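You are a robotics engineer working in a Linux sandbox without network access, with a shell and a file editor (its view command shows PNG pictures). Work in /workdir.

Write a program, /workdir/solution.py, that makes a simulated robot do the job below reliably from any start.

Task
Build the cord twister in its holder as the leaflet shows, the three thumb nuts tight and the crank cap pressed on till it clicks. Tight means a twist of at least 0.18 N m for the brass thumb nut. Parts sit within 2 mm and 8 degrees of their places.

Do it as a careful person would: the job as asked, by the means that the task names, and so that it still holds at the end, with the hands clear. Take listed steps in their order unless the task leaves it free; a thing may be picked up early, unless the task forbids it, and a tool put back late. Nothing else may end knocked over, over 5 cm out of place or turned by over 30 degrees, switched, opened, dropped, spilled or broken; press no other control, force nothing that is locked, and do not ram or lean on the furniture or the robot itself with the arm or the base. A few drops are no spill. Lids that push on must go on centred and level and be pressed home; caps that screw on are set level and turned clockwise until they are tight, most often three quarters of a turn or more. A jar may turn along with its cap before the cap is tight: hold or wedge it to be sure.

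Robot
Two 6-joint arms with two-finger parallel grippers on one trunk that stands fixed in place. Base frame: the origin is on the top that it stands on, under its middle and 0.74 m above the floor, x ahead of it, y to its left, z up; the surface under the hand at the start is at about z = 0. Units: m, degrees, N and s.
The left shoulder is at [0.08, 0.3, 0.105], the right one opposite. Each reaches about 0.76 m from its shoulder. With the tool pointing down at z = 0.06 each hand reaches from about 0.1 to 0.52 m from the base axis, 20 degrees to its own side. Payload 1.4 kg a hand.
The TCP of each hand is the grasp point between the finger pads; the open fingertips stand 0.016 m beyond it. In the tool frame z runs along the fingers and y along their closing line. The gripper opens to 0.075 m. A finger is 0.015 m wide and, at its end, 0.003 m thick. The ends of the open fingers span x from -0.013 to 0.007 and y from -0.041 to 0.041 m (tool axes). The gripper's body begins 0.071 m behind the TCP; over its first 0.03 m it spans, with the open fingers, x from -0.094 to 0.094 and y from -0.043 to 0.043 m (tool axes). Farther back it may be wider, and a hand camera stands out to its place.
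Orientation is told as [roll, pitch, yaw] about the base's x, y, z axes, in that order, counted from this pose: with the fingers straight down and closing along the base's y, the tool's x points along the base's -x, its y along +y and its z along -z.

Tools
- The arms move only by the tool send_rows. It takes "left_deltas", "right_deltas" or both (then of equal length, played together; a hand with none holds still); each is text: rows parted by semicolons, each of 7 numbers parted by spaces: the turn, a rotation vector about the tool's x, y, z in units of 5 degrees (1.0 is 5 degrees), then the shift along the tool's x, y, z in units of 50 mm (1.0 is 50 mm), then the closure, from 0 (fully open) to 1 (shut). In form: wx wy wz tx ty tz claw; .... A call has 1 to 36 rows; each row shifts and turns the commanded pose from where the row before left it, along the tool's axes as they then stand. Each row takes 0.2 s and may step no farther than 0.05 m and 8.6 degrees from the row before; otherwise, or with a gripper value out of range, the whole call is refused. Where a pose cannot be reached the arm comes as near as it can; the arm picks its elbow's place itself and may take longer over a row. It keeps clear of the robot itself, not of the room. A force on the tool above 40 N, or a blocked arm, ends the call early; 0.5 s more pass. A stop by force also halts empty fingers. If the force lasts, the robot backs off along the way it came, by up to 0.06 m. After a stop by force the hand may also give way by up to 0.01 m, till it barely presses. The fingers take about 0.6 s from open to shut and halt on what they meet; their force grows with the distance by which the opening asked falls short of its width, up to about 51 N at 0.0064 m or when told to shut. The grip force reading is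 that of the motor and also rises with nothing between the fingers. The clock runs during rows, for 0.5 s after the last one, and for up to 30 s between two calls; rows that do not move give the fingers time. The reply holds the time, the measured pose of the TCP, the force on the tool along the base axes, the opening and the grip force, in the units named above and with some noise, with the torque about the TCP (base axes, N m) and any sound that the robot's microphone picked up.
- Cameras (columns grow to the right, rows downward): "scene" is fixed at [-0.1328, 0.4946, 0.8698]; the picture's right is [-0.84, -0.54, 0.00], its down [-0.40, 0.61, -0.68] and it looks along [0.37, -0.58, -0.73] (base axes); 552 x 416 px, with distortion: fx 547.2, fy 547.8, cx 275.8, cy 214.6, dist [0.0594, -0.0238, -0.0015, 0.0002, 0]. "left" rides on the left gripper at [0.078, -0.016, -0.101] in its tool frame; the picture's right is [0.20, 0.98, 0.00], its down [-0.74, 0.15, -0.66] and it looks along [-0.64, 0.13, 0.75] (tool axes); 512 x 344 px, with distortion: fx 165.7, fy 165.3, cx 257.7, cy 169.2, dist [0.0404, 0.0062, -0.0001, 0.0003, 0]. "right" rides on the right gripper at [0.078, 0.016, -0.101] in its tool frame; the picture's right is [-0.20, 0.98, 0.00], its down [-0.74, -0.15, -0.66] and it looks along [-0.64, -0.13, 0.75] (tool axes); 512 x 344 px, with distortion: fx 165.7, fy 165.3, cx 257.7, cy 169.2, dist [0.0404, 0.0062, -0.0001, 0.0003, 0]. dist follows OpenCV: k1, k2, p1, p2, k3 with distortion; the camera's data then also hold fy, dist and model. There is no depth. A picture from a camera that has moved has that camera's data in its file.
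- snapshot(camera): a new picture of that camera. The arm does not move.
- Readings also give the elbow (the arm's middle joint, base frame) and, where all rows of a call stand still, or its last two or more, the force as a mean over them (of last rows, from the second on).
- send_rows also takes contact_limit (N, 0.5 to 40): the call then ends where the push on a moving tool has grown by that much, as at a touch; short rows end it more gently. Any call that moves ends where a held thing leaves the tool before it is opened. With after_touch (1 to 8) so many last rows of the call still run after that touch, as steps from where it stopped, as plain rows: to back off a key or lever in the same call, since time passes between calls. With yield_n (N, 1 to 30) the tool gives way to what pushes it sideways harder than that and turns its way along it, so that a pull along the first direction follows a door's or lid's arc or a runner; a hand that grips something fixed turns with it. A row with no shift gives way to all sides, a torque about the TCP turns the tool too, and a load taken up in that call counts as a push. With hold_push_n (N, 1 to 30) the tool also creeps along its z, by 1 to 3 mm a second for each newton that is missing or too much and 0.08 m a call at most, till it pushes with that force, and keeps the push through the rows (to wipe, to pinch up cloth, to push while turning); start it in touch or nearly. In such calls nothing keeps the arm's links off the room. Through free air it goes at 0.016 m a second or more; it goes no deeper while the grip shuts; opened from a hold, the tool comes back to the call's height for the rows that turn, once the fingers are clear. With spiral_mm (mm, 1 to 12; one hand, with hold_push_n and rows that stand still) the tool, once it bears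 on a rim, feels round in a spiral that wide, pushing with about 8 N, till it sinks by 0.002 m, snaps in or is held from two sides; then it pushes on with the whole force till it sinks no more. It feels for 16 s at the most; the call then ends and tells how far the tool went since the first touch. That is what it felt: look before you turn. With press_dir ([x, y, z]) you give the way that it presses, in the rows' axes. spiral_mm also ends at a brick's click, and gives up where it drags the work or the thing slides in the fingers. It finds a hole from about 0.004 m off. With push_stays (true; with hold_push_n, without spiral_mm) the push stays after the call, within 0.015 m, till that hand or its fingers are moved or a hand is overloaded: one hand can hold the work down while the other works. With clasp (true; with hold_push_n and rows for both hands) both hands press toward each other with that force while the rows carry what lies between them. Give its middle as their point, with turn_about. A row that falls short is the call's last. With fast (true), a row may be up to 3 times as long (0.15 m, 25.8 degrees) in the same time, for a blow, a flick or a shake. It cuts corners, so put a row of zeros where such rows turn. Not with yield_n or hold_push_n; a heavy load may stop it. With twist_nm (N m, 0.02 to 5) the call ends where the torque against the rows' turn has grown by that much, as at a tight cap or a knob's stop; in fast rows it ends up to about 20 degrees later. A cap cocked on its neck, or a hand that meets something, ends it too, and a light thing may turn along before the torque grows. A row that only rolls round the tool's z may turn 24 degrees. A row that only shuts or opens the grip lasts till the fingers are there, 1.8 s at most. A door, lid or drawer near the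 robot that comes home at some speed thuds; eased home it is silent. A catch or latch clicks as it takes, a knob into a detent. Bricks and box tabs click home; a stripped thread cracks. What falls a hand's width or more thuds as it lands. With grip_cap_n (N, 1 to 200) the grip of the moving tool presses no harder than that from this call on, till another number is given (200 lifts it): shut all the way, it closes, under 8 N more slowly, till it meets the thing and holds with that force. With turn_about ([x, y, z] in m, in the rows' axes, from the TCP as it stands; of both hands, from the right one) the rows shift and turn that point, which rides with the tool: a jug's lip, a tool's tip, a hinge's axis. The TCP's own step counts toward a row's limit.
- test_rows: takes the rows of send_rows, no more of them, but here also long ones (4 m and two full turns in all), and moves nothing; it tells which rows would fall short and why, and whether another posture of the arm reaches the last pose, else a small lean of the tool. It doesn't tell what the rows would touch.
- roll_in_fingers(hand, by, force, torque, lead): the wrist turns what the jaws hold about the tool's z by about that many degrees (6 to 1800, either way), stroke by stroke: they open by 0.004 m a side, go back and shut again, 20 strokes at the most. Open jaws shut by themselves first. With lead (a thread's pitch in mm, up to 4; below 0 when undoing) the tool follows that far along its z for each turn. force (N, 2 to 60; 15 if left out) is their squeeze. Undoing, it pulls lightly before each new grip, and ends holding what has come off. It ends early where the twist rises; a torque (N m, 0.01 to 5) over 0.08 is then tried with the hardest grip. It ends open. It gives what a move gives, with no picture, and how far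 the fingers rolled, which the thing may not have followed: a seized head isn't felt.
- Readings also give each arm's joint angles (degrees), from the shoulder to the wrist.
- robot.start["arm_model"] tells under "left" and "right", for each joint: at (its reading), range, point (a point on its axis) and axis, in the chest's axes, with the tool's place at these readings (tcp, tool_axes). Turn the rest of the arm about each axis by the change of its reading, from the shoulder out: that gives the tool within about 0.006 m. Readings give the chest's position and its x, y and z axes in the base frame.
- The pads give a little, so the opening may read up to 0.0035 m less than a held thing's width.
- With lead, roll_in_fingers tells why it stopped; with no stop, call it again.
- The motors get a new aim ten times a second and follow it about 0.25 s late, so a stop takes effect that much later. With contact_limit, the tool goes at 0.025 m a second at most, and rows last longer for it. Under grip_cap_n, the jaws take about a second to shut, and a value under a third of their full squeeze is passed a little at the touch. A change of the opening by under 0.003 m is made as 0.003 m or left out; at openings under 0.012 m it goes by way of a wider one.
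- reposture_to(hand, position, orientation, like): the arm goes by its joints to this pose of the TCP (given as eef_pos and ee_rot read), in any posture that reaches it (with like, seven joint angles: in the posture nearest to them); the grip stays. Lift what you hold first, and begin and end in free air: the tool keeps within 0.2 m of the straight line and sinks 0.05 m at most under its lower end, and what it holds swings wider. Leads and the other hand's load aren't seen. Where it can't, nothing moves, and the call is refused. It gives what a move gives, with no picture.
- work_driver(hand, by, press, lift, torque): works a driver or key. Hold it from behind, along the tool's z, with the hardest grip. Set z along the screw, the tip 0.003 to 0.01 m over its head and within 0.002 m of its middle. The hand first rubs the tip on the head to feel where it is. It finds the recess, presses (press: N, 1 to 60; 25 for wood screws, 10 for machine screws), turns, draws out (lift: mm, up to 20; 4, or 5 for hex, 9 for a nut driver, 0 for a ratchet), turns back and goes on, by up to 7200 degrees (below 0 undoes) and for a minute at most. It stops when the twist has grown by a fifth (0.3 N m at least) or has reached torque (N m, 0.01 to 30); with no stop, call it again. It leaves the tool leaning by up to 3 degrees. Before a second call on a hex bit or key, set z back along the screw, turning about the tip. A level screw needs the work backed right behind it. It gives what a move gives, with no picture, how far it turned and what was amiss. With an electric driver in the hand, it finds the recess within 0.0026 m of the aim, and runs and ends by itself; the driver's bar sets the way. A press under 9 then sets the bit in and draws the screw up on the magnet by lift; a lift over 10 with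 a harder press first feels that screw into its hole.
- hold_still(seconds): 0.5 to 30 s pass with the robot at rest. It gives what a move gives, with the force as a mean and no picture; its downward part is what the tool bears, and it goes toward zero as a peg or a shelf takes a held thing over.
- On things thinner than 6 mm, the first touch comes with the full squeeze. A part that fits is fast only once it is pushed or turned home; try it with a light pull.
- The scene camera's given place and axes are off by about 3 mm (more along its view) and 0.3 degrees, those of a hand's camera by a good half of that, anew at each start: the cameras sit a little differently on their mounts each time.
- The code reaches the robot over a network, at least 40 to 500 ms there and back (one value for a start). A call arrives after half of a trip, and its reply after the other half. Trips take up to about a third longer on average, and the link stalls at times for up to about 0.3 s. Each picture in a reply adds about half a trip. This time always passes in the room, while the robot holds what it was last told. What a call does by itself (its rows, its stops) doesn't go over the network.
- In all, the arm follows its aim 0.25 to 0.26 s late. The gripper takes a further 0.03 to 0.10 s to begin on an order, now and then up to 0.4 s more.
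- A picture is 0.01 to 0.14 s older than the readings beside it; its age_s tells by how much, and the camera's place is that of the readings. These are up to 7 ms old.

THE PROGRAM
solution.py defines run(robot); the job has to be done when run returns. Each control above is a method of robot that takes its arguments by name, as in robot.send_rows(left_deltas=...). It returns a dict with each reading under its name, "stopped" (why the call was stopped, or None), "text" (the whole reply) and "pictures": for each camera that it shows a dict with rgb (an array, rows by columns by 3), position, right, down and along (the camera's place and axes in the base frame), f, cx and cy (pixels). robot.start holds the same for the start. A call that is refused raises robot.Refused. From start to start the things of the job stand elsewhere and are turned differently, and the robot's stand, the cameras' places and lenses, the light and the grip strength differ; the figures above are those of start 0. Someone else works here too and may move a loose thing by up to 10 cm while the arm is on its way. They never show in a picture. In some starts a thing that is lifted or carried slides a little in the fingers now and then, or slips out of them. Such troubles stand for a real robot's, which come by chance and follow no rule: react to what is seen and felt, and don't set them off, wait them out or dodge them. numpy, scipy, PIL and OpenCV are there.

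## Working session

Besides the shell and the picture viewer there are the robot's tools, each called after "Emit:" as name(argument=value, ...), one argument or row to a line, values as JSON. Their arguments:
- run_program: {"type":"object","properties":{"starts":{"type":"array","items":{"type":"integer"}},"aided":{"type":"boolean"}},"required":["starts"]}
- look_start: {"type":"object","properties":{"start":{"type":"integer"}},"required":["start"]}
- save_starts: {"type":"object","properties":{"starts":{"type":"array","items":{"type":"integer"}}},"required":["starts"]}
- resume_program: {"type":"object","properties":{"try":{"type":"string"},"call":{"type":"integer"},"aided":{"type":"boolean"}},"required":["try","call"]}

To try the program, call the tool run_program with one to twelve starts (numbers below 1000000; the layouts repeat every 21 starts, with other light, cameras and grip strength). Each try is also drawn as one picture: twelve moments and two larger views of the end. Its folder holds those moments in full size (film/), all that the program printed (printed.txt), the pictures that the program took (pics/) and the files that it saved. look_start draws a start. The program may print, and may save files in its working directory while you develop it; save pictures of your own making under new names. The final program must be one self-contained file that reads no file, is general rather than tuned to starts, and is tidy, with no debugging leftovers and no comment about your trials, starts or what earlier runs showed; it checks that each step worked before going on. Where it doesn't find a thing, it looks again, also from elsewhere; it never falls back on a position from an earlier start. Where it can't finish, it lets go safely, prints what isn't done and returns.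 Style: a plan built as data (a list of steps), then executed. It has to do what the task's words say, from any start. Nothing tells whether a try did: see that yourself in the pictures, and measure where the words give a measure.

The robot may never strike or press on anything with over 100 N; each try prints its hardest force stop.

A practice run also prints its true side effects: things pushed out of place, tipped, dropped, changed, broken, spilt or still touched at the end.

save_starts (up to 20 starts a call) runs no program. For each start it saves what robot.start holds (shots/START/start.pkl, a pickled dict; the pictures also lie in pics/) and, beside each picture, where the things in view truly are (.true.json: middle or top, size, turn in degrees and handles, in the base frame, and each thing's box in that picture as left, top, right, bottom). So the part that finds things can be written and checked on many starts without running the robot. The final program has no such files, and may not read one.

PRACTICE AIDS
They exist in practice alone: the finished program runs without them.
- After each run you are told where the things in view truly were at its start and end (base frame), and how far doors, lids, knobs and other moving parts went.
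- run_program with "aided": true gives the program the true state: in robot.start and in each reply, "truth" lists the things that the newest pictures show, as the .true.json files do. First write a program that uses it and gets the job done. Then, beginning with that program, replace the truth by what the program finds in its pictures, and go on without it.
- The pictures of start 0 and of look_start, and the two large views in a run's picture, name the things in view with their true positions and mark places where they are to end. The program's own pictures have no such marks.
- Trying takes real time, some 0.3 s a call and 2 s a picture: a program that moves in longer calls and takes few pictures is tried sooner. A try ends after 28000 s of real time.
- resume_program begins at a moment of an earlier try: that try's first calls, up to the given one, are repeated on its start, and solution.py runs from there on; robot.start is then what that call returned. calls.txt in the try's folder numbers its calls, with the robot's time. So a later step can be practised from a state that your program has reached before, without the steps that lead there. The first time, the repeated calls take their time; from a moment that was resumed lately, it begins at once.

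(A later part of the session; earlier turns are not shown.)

Emit:
run_program(
  starts=[105,107,108,112,113,119,120,121,123,124,125,117],
  aided=true,
)

```text
start 105: the program ran to its end; ended at 2436 s after 1215 calls; force stops 0; side effects: none; picture: runs/047_start105/film.png
truly, at the start (base frame, m): brass bush middle [0.424, 0.161, 0.008], turned 171.0 degrees; pinion spindle middle [0.164, 0.14, 0.014], turned 57.0 degrees; spacer middle [0.436, -0.093, 0.024], turned 124.0 degrees; brass bush middle [0.108, 0.051, 0.008], turned 85.0 degrees; pinion spindle middle [0.494, -0.048, 0.01], turned -10.0 degrees; spacer middle [0.261, -0.323, 0.022], turned 54.0 degrees; brass bush middle [0.211, -0.198, 0.008], turned -177.0 degrees; pinion spindle middle [0.122, -0.086, 0.01], turned 100.0 degrees; spacer middle [0.392, -0.422, 0.022], turned -69.0 degrees; drive gear middle [0.436, 0.098, 0.044], turned -36.0 degrees; gear cover middle [0.426, -0.33, 0.018], turned -179.0 degrees; twister crank middle [0.227, -0.108, 0.03], turned 0.0 degrees; brass thumb nut middle [0.273, -0.278, 0.015], turned -143.0 degrees; brass thumb nut middle [0.486, -0.128, 0.007], turned 155.0 degrees; brass thumb nut middle [0.164, -0.203, 0.007], turned -43.0 degrees; die bridge middle [0.368, 0.282, 0.022], turned 0.0 degrees
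truly, at the end (base frame, m): brass bush middle [0.384, -0.154, 0.059], turned -116.0 degrees; brass bush middle [0.329, -0.123, 0.059], turned 116.0 degrees; pinion spindle middle [0.329, -0.123, 0.059], turned -15.0 degrees; spacer middle [0.373, -0.109, 0.073], turned -126.0 degrees; spacer middle [0.295, -0.155, 0.073], turned -4.0 degrees; drive gear middle [0.348, -0.154, 0.091], turned 1.0 degrees; gear cover middle [0.347, -0.154, 0.096], turned 151.0 degrees; twister crank middle [0.348, -0.179, 0.129], turned -89.0 degrees; brass thumb nut middle [0.373, -0.109, 0.099], turned -24.0 degrees; brass thumb nut middle [0.374, -0.199, 0.099], turned 109.0 degrees; brass thumb nut middle [0.296, -0.155, 0.099], turned 102.0 degrees; crank cap middle [0.347, -0.155, 0.13], turned 178.0 degrees; flat box lid flap middle [0.29, -0.564, 0.002], turned to 0.0 degrees (shut 90.0, open 0.0); cover board middle [0.346, -0.353, 0.01], turned -97.0 degrees; die bridge middle [0.368, 0.282, 0.022], turned 0.0 degrees; flat box left lid wing middle [0.186, -0.649, 0.002], turned to 0.0 degrees (shut 90.0, open 0.0)
truly, parts that move: flat box lid flap turns from 90 (shut) to 0 (open) degrees: 0 at the start, 0 to 0 on the way, 0 at the end; flat box left lid wing turns from 90 (shut) to 0 (open) degrees: 0 at the start, 0 to 0 on the way, 0 at the end
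ok

start 107: the program ran to its end; ended at 1864 s after 1112 calls; force stops 0; side effects: tw cover is still touched; picture: runs/047_start107/film.png
truly, at the start (base frame, m): brass bush middle [0.32, 0.146, 0.012], turned -113.0 degrees; pinion spindle middle [0.448, 0.11, 0.018], turned 29.0 degrees; spacer middle [0.476, -0.025, 0.014], turned -23.0 degrees; brass bush middle [0.199, 0.054, 0.008], turned -68.0 degrees; pinion spindle middle [0.152, 0.237, 0.014], turned -67.0 degrees; spacer middle [0.313, -0.284, 0.022], turned 8.0 degrees; brass bush middle [0.099, 0.155, 0.008], turned 28.0 degrees; pinion spindle middle [0.187, 0.14, 0.01], turned -103.0 degrees; spacer middle [0.176, -0.072, 0.014], turned -165.0 degrees; drive gear middle [0.506, 0.25, 0.04], turned -95.0 degrees; gear cover middle [0.443, -0.25, 0.018], turned -90.0 degrees; twister crank middle [0.504, -0.114, 0.02], turned 99.0 degrees; brass thumb nut middle [0.121, -0.048, 0.007], turned -10.0 degrees; brass thumb nut middle [0.172, -0.198, 0.007], turned -43.0 degrees; brass thumb nut middle [0.307, -0.161, 0.009], turned 93.0 degrees; crank cap middle [0.329, -0.235, 0.015], turned 168.0 degrees
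truly, at the end (base frame, m): pinion spindle middle [0.329, -0.088, 0.059], turned 92.0 degrees; spacer middle [0.374, -0.011, 0.073], turned -156.0 degrees; pinion spindle middle [0.329, -0.024, 0.059], turned 60.0 degrees; spacer middle [0.295, -0.055, 0.073], turned 37.0 degrees; pinion spindle middle [0.384, -0.056, 0.059], turned -58.0 degrees; spacer middle [0.373, -0.101, 0.073], turned 138.0 degrees; drive gear middle [0.348, -0.057, 0.091], turned -144.0 degrees; gear cover middle [0.349, -0.059, 0.116], turned 82.0 degrees; twister crank middle [0.504, -0.114, 0.02], turned 99.0 degrees; brass thumb nut middle [0.121, -0.048, 0.007], turned -10.0 degrees; brass thumb nut middle [0.172, -0.198, 0.007], turned -43.0 degrees; brass thumb nut middle [0.307, -0.161, 0.009], turned 94.0 degrees; crank cap middle [0.329, -0.235, 0.015], turned 168.0 degrees; twister paddle middle [0.317, -0.055, 0.078], turned -90.0 degrees; spindle board middle [0.374, 0.13, 0.022], turned -89.0 degrees; cover board middle [0.371, -0.25, 0.01], turned -90.0 degrees
FAILED at cover

start 108: the program ran to its end; ended at 2015 s after 1118 calls; force stops 0; side effects: none; picture: runs/047_start108/film.png
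truly, at the start (base frame, m): brass bush middle [0.126, -0.086, 0.008], turned 40.0 degrees; pinion spindle middle [0.487, -0.18, 0.014], turned -87.0 degrees; spacer middle [0.455, -0.265, 0.007], turned -87.0 degrees; brass bush middle [0.421, -0.059, 0.012], turned -96.0 degrees; pinion spindle middle [0.174, 0.07, 0.01], turned -147.0 degrees; pinion spindle middle [0.162, -0.404, 0.01], turned 83.0 degrees; spacer middle [0.233, -0.397, 0.022], turned -64.0 degrees; drive gear middle [0.389, 0.051, 0.04], turned 117.0 degrees; gear cover middle [0.416, -0.557, 0.015], turned -1.0 degrees; twister crank middle [0.16, -0.278, 0.02], turned -79.0 degrees; brass thumb nut middle [0.49, -0.314, 0.007], turned 107.0 degrees; brass thumb nut middle [0.499, -0.239, 0.007], turned 7.0 degrees; brass thumb nut middle [0.221, -0.469, 0.011], turned 41.0 degrees; crank cap middle [0.083, -0.519, 0.007], turned 163.0 degrees; twister paddle middle [0.317, -0.255, 0.078], turned -90.0 degrees; die bridge middle [0.368, 0.182, 0.022], turned 0.0 degrees
truly, at the end (base frame, m): brass bush middle [0.33, -0.224, 0.059], turned 57.0 degrees; pinion spindle middle [0.385, -0.256, 0.059], turned 132.0 degrees; spacer middle [0.296, -0.255, 0.073], turned -16.0 degrees; brass bush middle [0.384, -0.256, 0.059], turned -88.0 degrees; pinion spindle middle [0.329, -0.287, 0.059], turned -167.0 degrees; spacer middle [0.374, -0.211, 0.073], turned 30.0 degrees; brass bush middle [0.329, -0.287, 0.059], turned -173.0 degrees; pinion spindle middle [0.33, -0.224, 0.059], turned 70.0 degrees; spacer middle [0.373, -0.301, 0.073], turned -46.0 degrees; drive gear middle [0.348, -0.256, 0.091], turned -178.0 degrees; gear cover middle [0.347, -0.256, 0.096], turned 149.0 degrees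; twister crank middle [0.348, -0.281, 0.129], turned -88.0 degrees; brass thumb nut middle [0.296, -0.255, 0.099], turned 63.0 degrees; brass thumb nut middle [0.373, -0.301, 0.099], turned -13.0 degrees; brass thumb nut middle [0.374, -0.211, 0.099], turned 99.0 degrees; crank cap middle [0.347, -0.257, 0.13], turned -147.0 degrees
truly, parts that move: flat box right lid wing turns from 90 (shut) to 0 (open) degrees: 0 at the start, 0 to 0 on the way, 0 at the end; flat box lid flap turns from 90 (shut) to 0 (open) degrees: 0 at the start, 0 to 0 on the way, 0 at the end
ok

start 112: the program ran to its end; ended at 1879 s after 950 calls; force stops 0; side effects: none; picture: runs/047_start112/film.png
truly, at the start (base frame, m): brass bush middle [0.184, 0.181, 0.008], turned -85.0 degrees; pinion spindle middle [0.169, 0.066, 0.014], turned -20.0 degrees; spacer middle [0.253, 0.044, 0.007], turned 179.0 degrees; brass bush middle [0.202, -0.083, 0.008], turned -108.0 degrees; pinion spindle middle [0.433, 0.295, 0.014], turned 90.0 degrees; spacer middle [0.456, -0.116, 0.007], turned -93.0 degrees; brass bush middle [0.151, -0.021, 0.008], turned -75.0 degrees; pinion spindle middle [0.122, -0.085, 0.01], turned 161.0 degrees; spacer middle [0.199, -0.037, 0.014], turned 77.0 degrees; gear cover middle [0.443, -0.25, 0.018], turned -90.0 degrees; twister crank middle [0.278, -0.316, 0.028], turned -129.0 degrees; brass thumb nut middle [0.401, -0.364, 0.007], turned -180.0 degrees; brass thumb nut middle [0.125, -0.217, 0.007], turned 25.0 degrees; brass thumb nut middle [0.204, -0.316, 0.007], turned -167.0 degrees; crank cap middle [0.197, -0.178, 0.007], turned -36.0 degrees; braiding die middle [0.424, 0.326, 0.02], turned -90.0 degrees
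truly, at the end (base frame, m): brass bush middle [0.384, -0.056, 0.059], turned -85.0 degrees; pinion spindle middle [0.33, -0.024, 0.059], turned 49.0 degrees; spacer middle [0.295, -0.055, 0.073], turned 87.0 degrees; brass bush middle [0.33, -0.024, 0.059], turned -162.0 degrees; pinion spindle middle [0.33, -0.087, 0.059], turned -160.0 degrees; spacer middle [0.374, -0.011, 0.073], turned -165.0 degrees; brass bush middle [0.329, -0.087, 0.059], turned -169.0 degrees; pinion spindle middle [0.384, -0.056, 0.059], turned 80.0 degrees; spacer middle [0.373, -0.101, 0.073], turned -130.0 degrees; drive gear middle [0.348, -0.056, 0.091], turned -1.0 degrees; gear cover middle [0.348, -0.056, 0.096], turned -91.0 degrees; twister crank middle [0.347, -0.081, 0.129], turned -92.0 degrees; brass thumb nut middle [0.374, -0.011, 0.099], turned -41.0 degrees; brass thumb nut middle [0.296, -0.055, 0.099], turned 138.0 degrees; brass thumb nut middle [0.373, -0.101, 0.099], turned 100.0 degrees; crank cap middle [0.348, -0.057, 0.13], turned 117.0 degrees
truly, parts that move: flat box lid flap turns from 90 (shut) to 0 (open) degrees: 0 at the start, 0 to 0 on the way, 0 at the end; flat box left lid wing turns from 90 (shut) to 0 (open) degrees: 0 at the start, 0 to 0 on the way, 0 at the end
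ok

start 113: the program ran to its end; ended at 1836 s after 999 calls; force stops 0; side effects: none; picture: runs/047_start113/film.png
truly, at the start (base frame, m): brass bush middle [0.407, 0.252, 0.008], turned 14.0 degrees; pinion spindle middle [0.155, 0.151, 0.014], turned 149.0 degrees; spacer middle [0.331, -0.15, 0.014], turned -72.0 degrees; brass bush middle [0.189, 0.089, 0.008], turned 177.0 degrees; pinion spindle middle [0.331, 0.163, 0.035], turned -175.0 degrees; spacer middle [0.476, -0.061, 0.014], turned -27.0 degrees; brass bush middle [0.241, 0.246, 0.008], turned -103.0 degrees; pinion spindle middle [0.492, 0.273, 0.014], turned -100.0 degrees; spacer middle [0.337, -0.208, 0.022], turned -92.0 degrees; drive gear middle [0.341, 0.255, 0.04], turned -82.0 degrees; gear cover middle [0.443, -0.25, 0.018], turned -90.0 degrees; twister crank middle [0.302, -0.356, 0.02], turned -6.0 degrees; brass thumb nut middle [0.158, 0.011, 0.007], turned -156.0 degrees; brass thumb nut middle [0.172, -0.173, 0.007], turned 77.0 degrees; brass thumb nut middle [0.446, -0.003, 0.011], turned 22.0 degrees; braiding die middle [0.424, 0.326, 0.02], turned -90.0 degrees
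truly, at the end (base frame, m): brass bush middle [0.33, -0.024, 0.059], turned 160.0 degrees; spacer middle [0.373, -0.101, 0.073], turned -62.0 degrees; brass bush middle [0.329, -0.087, 0.059], turned 63.0 degrees; pinion spindle middle [0.329, -0.088, 0.059], turned -106.0 degrees; pinion spindle middle [0.329, -0.025, 0.059], turned -14.0 degrees; spacer middle [0.295, -0.055, 0.073], turned -40.0 degrees; drive gear middle [0.348, -0.056, 0.091], turned -180.0 degrees; gear cover middle [0.348, -0.056, 0.096], turned 29.0 degrees; twister crank middle [0.348, -0.082, 0.129], turned -90.0 degrees; brass thumb nut middle [0.374, -0.011, 0.099], turned -123.0 degrees; brass thumb nut middle [0.296, -0.055, 0.099], turned -15.0 degrees; brass thumb nut middle [0.373, -0.101, 0.099], turned 6.0 degrees; crank cap middle [0.348, -0.057, 0.13], turned 42.0 degrees; flat box lid flap middle [0.29, -0.464, 0.002], turned to 0.0 degrees (shut 90.0, open 0.0); flat box lid middle [0.29, -0.551, 0.002], turned to 0.0 degrees (shut 90.0, open 0.0); black thumb nut middle [0.268, 0.326, 0.015], turned -90.0 degrees
truly, parts that move: flat box lid flap turns from 90 (shut) to 0 (open) degrees: 0 at the start, 0 to 0 on the way, 0 at the end; flat box left lid wing turns from 90 (shut) to 0 (open) degrees: 0 at the start, 0 to 0 on the way, 0 at the end; flat box left back ear turns from 90 (shut) to 0 (open) degrees: 0 at the start, 0 to 0 on the way, 0 at the end; flat box right back ear turns from 90 (shut) to 0 (open) degrees: 0 at the start, 0 to 0 on the way, 0 at the end; flat box right lid wing turns from 90 (shut) to 0 (open) degrees: 0 at the start, 0 to 0 on the way, 0 at the end; flat box lid turns from 90 (shut) to 0 (open) degrees: 0 at the start, 0 to 0 on the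 way, 0 at the end
ok

start 119: the program ran to its end; ended at 2012 s after 1036 calls; force stops 0; side effects: none; picture: runs/047_start119/film.png
truly, at the start (base frame, m): brass bush middle [0.216, 0.278, 0.008], turned 81.0 degrees; pinion spindle middle [0.217, 0.132, 0.016], turned -124.0 degrees; spacer middle [0.325, -0.256, 0.022], turned -144.0 degrees; brass bush middle [0.53, 0.207, 0.008], turned 161.0 degrees; pinion spindle middle [0.112, -0.1, 0.014], turned 96.0 degrees; spacer middle [0.499, -0.055, 0.014], turned -20.0 degrees; brass bush middle [0.16, 0.071, 0.008], turned 148.0 degrees; pinion spindle middle [0.323, 0.241, 0.014], turned -20.0 degrees; spacer middle [0.455, -0.072, 0.014], turned 82.0 degrees; drive gear middle [0.424, 0.172, 0.044], turned -95.0 degrees; gear cover middle [0.399, -0.35, 0.016], turned 95.0 degrees; twister crank middle [0.214, 0.001, 0.028], turned -121.0 degrees; brass thumb nut middle [0.213, -0.163, 0.007], turned 25.0 degrees; brass thumb nut middle [0.133, -0.17, 0.007], turned -18.0 degrees; brass thumb nut middle [0.481, -0.134, 0.007], turned 22.0 degrees; crank cap middle [0.5, -0.012, 0.007], turned 128.0 degrees
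truly, at the end (base frame, m): pinion spindle middle [0.33, -0.087, 0.059], turned 80.0 degrees; spacer middle [0.374, -0.101, 0.073], turned -120.0 degrees; brass bush middle [0.33, -0.024, 0.059], turned 146.0 degrees; pinion spindle middle [0.385, -0.055, 0.059], turned -39.0 degrees; spacer middle [0.375, -0.011, 0.073], turned 7.0 degrees; brass bush middle [0.385, -0.055, 0.059], turned 133.0 degrees; pinion spindle middle [0.33, -0.024, 0.059], turned -38.0 degrees; spacer middle [0.296, -0.055, 0.073], turned 176.0 degrees; drive gear middle [0.349, -0.056, 0.091], turned 88.0 degrees; gear cover middle [0.349, -0.056, 0.096], turned 29.0 degrees; twister crank middle [0.348, -0.081, 0.129], turned -92.0 degrees; brass thumb nut middle [0.374, -0.101, 0.099], turned 65.0 degrees; brass thumb nut middle [0.296, -0.055, 0.099], turned -92.0 degrees; brass thumb nut middle [0.375, -0.011, 0.099], turned -118.0 degrees; crank cap middle [0.349, -0.056, 0.13], turned 154.0 degrees; flat box lid flap middle [0.29, -0.464, 0.002], turned to 0.0 degrees (shut 90.0, open 0.0)
truly, parts that move: flat box lid flap turns from 90 (shut) to 0 (open) degrees: 0 at the start, 0 to 0 on the way, 0 at the end
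ok

start 120: the program ran to its end; ended at 1364 s after 715 calls; force stops 0; side effects: none; picture: runs/047_start120/film.png
truly, at the start (base frame, m): brass bush middle [0.141, -0.123, 0.008], turned -92.0 degrees; pinion spindle middle [0.121, 0.02, 0.014], turned 88.0 degrees; spacer middle [0.44, -0.261, 0.014], turned 150.0 degrees; brass bush middle [0.484, -0.157, 0.008], turned 106.0 degrees; pinion spindle middle [0.477, -0.024, 0.018], turned -31.0 degrees; spacer middle [0.145, -0.322, 0.014], turned 60.0 degrees; brass bush middle [0.289, 0.142, 0.008], turned 30.0 degrees; pinion spindle middle [0.109, -0.179, 0.01], turned 121.0 degrees; spacer middle [0.247, -0.349, 0.022], turned -137.0 degrees; drive gear middle [0.413, -0.045, 0.04], turned -99.0 degrees; gear cover middle [0.438, -0.445, 0.016], turned -7.0 degrees; twister crank middle [0.27, -0.471, 0.02], turned 149.0 degrees; brass thumb nut middle [0.497, -0.235, 0.007], turned -111.0 degrees; brass thumb nut middle [0.321, -0.168, 0.017], turned 24.0 degrees; crank cap middle [0.182, -0.164, 0.007], turned 106.0 degrees; die bridge middle [0.368, 0.282, 0.022], turned 0.0 degrees
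truly, at the end (base frame, m): brass bush middle [0.33, -0.187, 0.059], turned -75.0 degrees; pinion spindle middle [0.33, -0.124, 0.059], turned 56.0 degrees; spacer middle [0.296, -0.156, 0.073], turned -60.0 degrees; pinion spindle middle [0.33, -0.187, 0.059], turned 176.0 degrees; spacer middle [0.374, -0.111, 0.073], turned 76.0 degrees; brass bush middle [0.33, -0.124, 0.059], turned -126.0 degrees; spacer middle [0.374, -0.201, 0.073], turned -117.0 degrees; drive gear middle [0.348, -0.156, 0.091], turned 100.0 degrees; gear cover middle [0.348, -0.156, 0.096], turned 30.0 degrees; twister crank middle [0.27, -0.471, 0.02], turned 149.0 degrees; brass thumb nut middle [0.374, -0.201, 0.105], turned -170.0 degrees; brass thumb nut middle [0.111, -0.337, 0.007], turned -115.0 degrees; brass thumb nut middle [0.374, -0.111, 0.105], turned 89.0 degrees; crank cap middle [0.182, -0.164, 0.007], turned 106.0 degrees; cover board middle [0.37, -0.35, 0.01], turned -90.0 degrees; flat box lid flap middle [0.29, -0.564, 0.002], turned to 0.0 degrees (shut 90.0, open 0.0)
truly, parts that move: flat box lid flap turns from 90 (shut) to 0 (open) degrees: 0 at the start, 0 to 0 on the way, 0 at the end; flat box left lid wing turns from 90 (shut) to 0 (open) degrees: 0 at the start, 0 to 0 on the way, 0 at the end; flat box right lid wing turns from 90 (shut) to 0 (open) degrees: 0 at the start, 0 to 0 on the way, 0 at the end
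FAILED at thumb nut 3 on its stud

start 121: the program ran to its end; ended at 2623 s after 1337 calls; force stops 0; side effects: none; picture: runs/047_start121/film.png
truly, at the start (base frame, m): brass bush middle [0.182, 0.169, 0.008], turned 14.0 degrees; pinion spindle middle [0.137, 0.118, 0.014], turned 174.0 degrees; spacer middle [0.505, -0.128, 0.014], turned -36.0 degrees; brass bush middle [0.148, -0.158, 0.008], turned -179.0 degrees; pinion spindle middle [0.421, 0.125, 0.018], turned -12.0 degrees; spacer middle [0.121, -0.195, 0.014], turned 169.0 degrees; brass bush middle [0.463, -0.074, 0.008], turned -53.0 degrees; pinion spindle middle [0.31, 0.113, 0.018], turned 65.0 degrees; spacer middle [0.194, -0.337, 0.014], turned 153.0 degrees; drive gear middle [0.206, 0.075, 0.04], turned -103.0 degrees; gear cover middle [0.443, -0.35, 0.018], turned -90.0 degrees; twister crank middle [0.369, -0.467, 0.02], turned -14.0 degrees; brass thumb nut middle [0.497, -0.17, 0.007], turned 23.0 degrees; brass thumb nut middle [0.196, -0.078, 0.007], turned -106.0 degrees; brass thumb nut middle [0.165, -0.118, 0.007], turned 18.0 degrees; die bridge middle [0.368, 0.282, 0.022], turned 0.0 degrees
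truly, at the end (base frame, m): spacer middle [0.296, -0.155, 0.073], turned -106.0 degrees; gear cover middle [0.348, -0.155, 0.096], turned -90.0 degrees; twister crank middle [0.349, -0.18, 0.129], turned -88.0 degrees; brass thumb nut middle [0.374, -0.201, 0.099], turned -12.0 degrees; brass thumb nut middle [0.296, -0.155, 0.099], turned 126.0 degrees; brass thumb nut middle [0.375, -0.111, 0.099], turned 32.0 degrees; crank cap middle [0.348, -0.156, 0.129], turned 151.0 degrees; flat box lid flap middle [0.29, -0.564, 0.002], turned to 0.0 degrees (shut 90.0, open 0.0); cover board middle [0.37, -0.35, 0.01], turned -90.0 degrees; flat box lid middle [0.29, -0.651, 0.002], turned to 0.0 degrees (shut 90.0, open 0.0); flat box left lid wing middle [0.186, -0.649, 0.002], turned to 0.0 degrees (shut 90.0, open 0.0); navy bobbin middle [0.268, 0.683, 0.036], turned -90.0 degrees; flat box right lid wing middle [0.394, -0.649, 0.002], turned to 0.0 degrees (shut 90.0, open 0.0); orange cord pack middle [0.473, -0.578, 0.014], turned 180.0 degrees; die bridge middle [0.368, 0.282, 0.022], turned 0.0 degrees; black thumb nut middle [0.268, 0.226, 0.015], turned -90.0 degrees
truly, parts that move: flat box lid flap turns from 90 (shut) to 0 (open) degrees: 0 at the start, 0 to 0 on the way, 0 at the end; flat box left lid wing turns from 90 (shut) to 0 (open) degrees: 0 at the start, 0 to 0 on the way, 0 at the end; flat box lid turns from 90 (shut) to 0 (open) degrees: 0 at the start, 0 to 0 on the way, 0 at the end; flat box right lid wing turns from 90 (shut) to 0 (open) degrees: 0 at the start, 0 to 0 on the way, 0 at the end
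ok

start 123: the program ran to its end; ended at 2906 s after 1049 calls; force stops 0; side effects: none; picture: runs/047_start123/film.png
truly, at the start (base frame, m): brass bush middle [0.163, 0.114, 0.008], turned -5.0 degrees; pinion spindle middle [0.47, 0.27, 0.01], turned -85.0 degrees; brass bush middle [0.173, -0.106, 0.008], turned -103.0 degrees; pinion spindle middle [0.319, 0.061, 0.012], turned 28.0 degrees; spacer middle [0.197, -0.357, 0.014], turned 132.0 degrees; brass bush middle [0.142, -0.211, 0.008], turned 31.0 degrees; pinion spindle middle [0.14, -0.04, 0.01], turned 106.0 degrees; spacer middle [0.237, -0.261, 0.022], turned 91.0 degrees; drive gear middle [0.522, 0.243, 0.04], turned 51.0 degrees; gear cover middle [0.443, -0.25, 0.018], turned -90.0 degrees; twister crank middle [0.149, -0.288, 0.02], turned -90.0 degrees; brass thumb nut middle [0.494, -0.08, 0.007], turned 82.0 degrees; brass thumb nut middle [0.232, -0.16, 0.009], turned -44.0 degrees; crank cap middle [0.394, -0.35, 0.007], turned 25.0 degrees; braiding die middle [0.424, 0.326, 0.02], turned -90.0 degrees; black thumb nut middle [0.338, 0.326, 0.015], turned -90.0 degrees
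truly, at the end (base frame, m): pinion spindle middle [0.384, -0.055, 0.059], turned -137.0 degrees; pinion spindle middle [0.329, -0.087, 0.059], turned -41.0 degrees; spacer middle [0.373, -0.01, 0.073], turned -32.0 degrees; pinion spindle middle [0.329, -0.024, 0.059], turned 74.0 degrees; spacer middle [0.373, -0.1, 0.073], turned 77.0 degrees; drive gear middle [0.348, -0.055, 0.091], turned 135.0 degrees; gear cover middle [0.443, -0.25, 0.018], turned -90.0 degrees; twister crank middle [0.149, -0.288, 0.02], turned -90.0 degrees; brass thumb nut middle [0.494, -0.08, 0.007], turned 82.0 degrees; brass thumb nut middle [0.232, -0.16, 0.009], turned -44.0 degrees; crank cap middle [0.394, -0.35, 0.007], turned 25.0 degrees; cover board middle [0.371, -0.25, 0.01], turned -90.0 degrees; die bridge middle [0.368, 0.382, 0.022], turned 0.0 degrees; flat box right lid wing middle [0.394, -0.549, 0.002], turned to 0.0 degrees (shut 90.0, open 0.0); black thumb nut middle [0.338, 0.326, 0.015], turned -90.0 degrees; bridge board middle [0.368, 0.355, 0.009], turned -90.0 degrees
truly, parts that move: flat box lid flap turns from 90 (shut) to 0 (open) degrees: 0 at the start, 0 to 0 on the way, 0 at the end; flat box left lid wing turns from 90 (shut) to 0 (open) degrees: 0 at the start, 0 to 0 on the way, 0 at the end; flat box lid turns from 90 (shut) to 0 (open) degrees: 0 at the start, 0 to 0 on the way, 0 at the end; flat box left back ear turns from 90 (shut) to 0 (open) degrees: 0 at the start, 0 to 0 on the way, 0 at the end; flat box right back ear turns from 90 (shut) to 0 (open) degrees: 0 at the start, 0 to 0 on the way, 0 at the end; flat box right lid wing turns from 90 (shut) to 0 (open) degrees: 0 at the start, 0 to 0 on the way, 0 at the end
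FAILED at spacer 3

start 124: the program ran to its end; ended at 1721 s after 973 calls; force stops 0; side effects: none; picture: runs/047_start124/film.png
truly, at the start (base frame, m): brass bush middle [0.152, 0.048, 0.008], turned -47.0 degrees; pinion spindle middle [0.165, -0.098, 0.014], turned -107.0 degrees; spacer middle [0.233, -0.329, 0.022], turned 9.0 degrees; brass bush middle [0.104, -0.046, 0.008], turned 153.0 degrees; pinion spindle middle [0.173, 0.181, 0.01], turned -65.0 degrees; spacer middle [0.573, -0.428, 0.014], turned -155.0 degrees; brass bush middle [0.537, 0.136, 0.008], turned 117.0 degrees; pinion spindle middle [0.436, 0.102, 0.018], turned 65.0 degrees; spacer middle [0.49, -0.216, 0.014], turned 124.0 degrees; drive gear middle [0.452, -0.005, 0.044], turned -94.0 degrees; gear cover middle [0.443, -0.35, 0.018], turned -90.0 degrees; twister crank middle [0.109, -0.159, 0.02], turned 161.0 degrees; brass thumb nut middle [0.352, -0.146, 0.017], turned -80.0 degrees; brass thumb nut middle [0.483, -0.141, 0.007], turned 42.0 degrees; brass thumb nut middle [0.191, -0.2, 0.007], turned 1.0 degrees; die bridge middle [0.368, 0.282, 0.022], turned 0.0 degrees
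truly, at the end (base frame, m): pinion spindle middle [0.384, -0.156, 0.059], turned -9.0 degrees; spacer middle [0.375, -0.111, 0.073], turned -120.0 degrees; drive gear middle [0.348, -0.156, 0.091], turned 179.0 degrees; gear cover middle [0.348, -0.156, 0.096], turned -91.0 degrees; brass thumb nut middle [0.374, -0.111, 0.099], turned 104.0 degrees; brass thumb nut middle [0.373, -0.201, 0.099], turned -1.0 degrees; flat box lid flap middle [0.29, -0.564, 0.002], turned to 0.0 degrees (shut 90.0, open 0.0); navy bobbin middle [0.268, 0.683, 0.036], turned -90.0 degrees; cover board middle [0.37, -0.35, 0.01], turned -90.0 degrees; flat box left lid wing middle [0.186, -0.649, 0.002], turned to 0.0 degrees (shut 90.0, open 0.0); flat box lid middle [0.29, -0.651, 0.002], turned to 0.0 degrees (shut 90.0, open 0.0); scarlet bobbin middle [0.333, 0.683, 0.036], turned -90.0 degrees; die bridge middle [0.368, 0.282, 0.022], turned 0.0 degrees; flat box right lid wing middle [0.394, -0.649, 0.002], turned to 0.0 degrees (shut 90.0, open 0.0); black thumb nut middle [0.268, 0.226, 0.015], turned -90.0 degrees; lemon bobbin middle [0.398, 0.683, 0.036], turned -90.0 degrees
truly, parts that move: flat box lid flap turns from 90 (shut) to 0 (open) degrees: 0 at the start, 0 to 0 on the way, 0 at the end; flat box left lid wing turns from 90 (shut) to 0 (open) degrees: 0 at the start, 0 to 0 on the way, 0 at the end; flat box right lid wing turns from 90 (shut) to 0 (open) degrees: 0 at the start, 0 to 0 on the way, 0 at the end; flat box lid turns from 90 (shut) to 0 (open) degrees: 0 at the start, 0 to 0 on the way, 0 at the end
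ok

start 125: the program ran to its end; ended at 1947 s after 1052 calls; force stops 0; side effects: none; picture: runs/047_start125/film.png
truly, at the start (base frame, m): brass bush middle [0.075, 0.112, 0.008], turned -98.0 degrees; pinion spindle middle [0.333, 0.103, 0.035], turned -51.0 degrees; brass bush middle [0.501, -0.076, 0.008], turned 129.0 degrees; pinion spindle middle [0.184, 0.165, 0.014], turned 174.0 degrees; spacer middle [0.146, -0.078, 0.014], turned 68.0 degrees; brass bush middle [0.29, 0.254, 0.008], turned 62.0 degrees; pinion spindle middle [0.487, 0.079, 0.018], turned -91.0 degrees; spacer middle [0.323, -0.362, 0.014], turned -11.0 degrees; drive gear middle [0.442, 0.212, 0.044], turned -60.0 degrees; gear cover middle [0.426, -0.227, 0.018], turned -91.0 degrees; twister crank middle [0.141, -0.004, 0.02], turned 128.0 degrees; brass thumb nut middle [0.329, 0.014, 0.017], turned -170.0 degrees; brass thumb nut middle [0.246, -0.151, 0.015], turned 76.0 degrees; crank cap middle [0.063, -0.159, 0.007], turned 173.0 degrees; braiding die middle [0.424, 0.326, 0.02], turned -90.0 degrees; black thumb nut middle [0.338, 0.326, 0.015], turned -90.0 degrees
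truly, at the end (base frame, m): spacer middle [0.296, -0.055, 0.073], turned 43.0 degrees; drive gear middle [0.348, -0.056, 0.091], turned -92.0 degrees; gear cover middle [0.348, -0.055, 0.096], turned -91.0 degrees; twister crank middle [0.346, -0.08, 0.129], turned -92.0 degrees; brass thumb nut middle [0.374, -0.011, 0.099], turned 11.0 degrees; brass thumb nut middle [0.296, -0.055, 0.099], turned -25.0 degrees; brass thumb nut middle [0.373, -0.101, 0.099], turned 131.0 degrees; crank cap middle [0.347, -0.056, 0.13], turned 34.0 degrees; flat box lid flap middle [0.29, -0.464, 0.002], turned to 0.0 degrees (shut 90.0, open 0.0); flat box left lid wing middle [0.186, -0.549, 0.002], turned to 0.0 degrees (shut 90.0, open 0.0); flat box lid middle [0.29, -0.551, 0.002], turned to 0.0 degrees (shut 90.0, open 0.0); black thumb nut middle [0.268, 0.326, 0.015], turned -90.0 degrees; die bridge middle [0.368, 0.382, 0.022], turned 0.0 degrees; flat box left back ear middle [0.176, -0.644, 0.002], turned to 0.0 degrees (shut 90.0, open 0.0); flat box right lid wing middle [0.394, -0.549, 0.002], turned to 0.0 degrees (shut 90.0, open 0.0); flat box back wall middle [0.29, -0.643, 0.002], turned to -0.0 degrees (shut 90.0, open 0.0)
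truly, parts that move: flat box lid flap turns from 90 (shut) to 0 (open) degrees: 0 at the start, 0 to 0 on the way, 0 at the end; flat box lid turns from 90 (shut) to 0 (open) degrees: 0 at the start, 0 to 0 on the way, 0 at the end; flat box left lid wing turns from 90 (shut) to 0 (open) degrees: 0 at the start, 0 to 0 on the way, 0 at the end; flat box left back ear turns from 90 (shut) to 0 (open) degrees: 0 at the start, 0 to 0 on the way, 0 at the end; flat box right back ear turns from 90 (shut) to 0 (open) degrees: 0 at the start, 0 to 0 on the way, 0 at the end; flat box right lid wing turns from 90 (shut) to 0 (open) degrees: 0 at the start, 0 to 0 on the way, 0 at the end; flat box back wall turns from 90 (shut) to 0 (open) degrees: -0 at the start, -0 to -0 on the way, -0 at the end
ok

start 117: the program ran to its end; ended at 1769 s after 968 calls; force stops 0; side effects: none; picture: runs/047_start117/film.png
truly, at the start (base frame, m): brass bush middle [0.113, -0.102, 0.008], turned -123.0 degrees; pinion spindle middle [0.405, 0.152, 0.018], turned -6.0 degrees; spacer middle [0.499, -0.139, 0.014], turned 150.0 degrees; brass bush middle [0.124, 0.073, 0.008], turned -142.0 degrees; pinion spindle middle [0.184, 0.106, 0.014], turned -102.0 degrees; spacer middle [0.214, -0.219, 0.007], turned -102.0 degrees; brass bush middle [0.315, -0.008, 0.008], turned 42.0 degrees; pinion spindle middle [0.401, 0.022, 0.018], turned 145.0 degrees; spacer middle [0.155, -0.127, 0.014], turned -93.0 degrees; drive gear middle [0.468, 0.137, 0.044], turned -175.0 degrees; gear cover middle [0.443, -0.3, 0.018], turned -90.0 degrees; twister crank middle [0.393, -0.43, 0.02], turned 30.0 degrees; brass thumb nut middle [0.358, -0.145, 0.017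], turned 62.0 degrees; brass thumb nut middle [0.268, -0.337, 0.015], turned -137.0 degrees; brass thumb nut middle [0.182, -0.35, 0.007], turned -80.0 degrees; crank cap middle [0.469, -0.021, 0.007], turned 35.0 degrees
truly, at the end (base frame, m): pinion spindle middle [0.329, -0.138, 0.059], turned 172.0 degrees; spacer middle [0.374, -0.061, 0.073], turned 35.0 degrees; pinion spindle middle [0.384, -0.105, 0.059], turned -96.0 degrees; spacer middle [0.296, -0.105, 0.073], turned -61.0 degrees; pinion spindle middle [0.329, -0.074, 0.059], turned -7.0 degrees; spacer middle [0.373, -0.151, 0.073], turned -133.0 degrees; drive gear middle [0.347, -0.106, 0.091], turned 176.0 degrees; gear cover middle [0.347, -0.106, 0.096], turned -91.0 degrees; twister crank middle [0.346, -0.131, 0.129], turned -93.0 degrees; brass thumb nut middle [0.374, -0.061, 0.099], turned -128.0 degrees; brass thumb nut middle [0.373, -0.151, 0.099], turned -162.0 degrees; brass thumb nut middle [0.296, -0.105, 0.099], turned 135.0 degrees; crank cap middle [0.347, -0.107, 0.13], turned -99.0 degrees; flat box lid flap middle [0.29, -0.514, 0.002], turned to 0.0 degrees (shut 90.0, open 0.0); flat box left lid wing middle [0.186, -0.599, 0.002], turned to 0.0 degrees (shut 90.0, open 0.0); flat box lid middle [0.29, -0.601, 0.002], turned to 0.0 degrees (shut 90.0, open 0.0)
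truly, parts that move: flat box lid flap turns from 90 (shut) to 0 (open) degrees: 0 at the start, 0 to 0 on the way, 0 at the end; flat box left lid wing turns from 90 (shut) to 0 (open) degrees: 0 at the start, 0 to 0 on the way, 0 at the end; flat box lid turns from 90 (shut) to 0 (open) degrees: 0 at the start, 0 to 0 on the way, 0 at the end
ok
```

```bash
cd /workdir; ls runs | tail -15; wc -l src/*.py
```

```text
045_start96
045_start97
046_start93
047_start105
047_start107
047_start108
047_start112
047_start113
047_start117
047_start119
047_start120
047_start121
047_start123
047_start124
047_start125
   193 src/a_geom.py
   134 src/b_camera.py
   200 src/c_calib.py
   151 src/d_shapes.py
   214 src/e_arm.py
    88 src/g_paddle.py
   158 src/h_parts.py
   297 src/i_see.py
   266 src/k_plan.py
   226 src/m_bench.py
   416 src/n_work.py
   392 src/p_job.py
  2735 total
```

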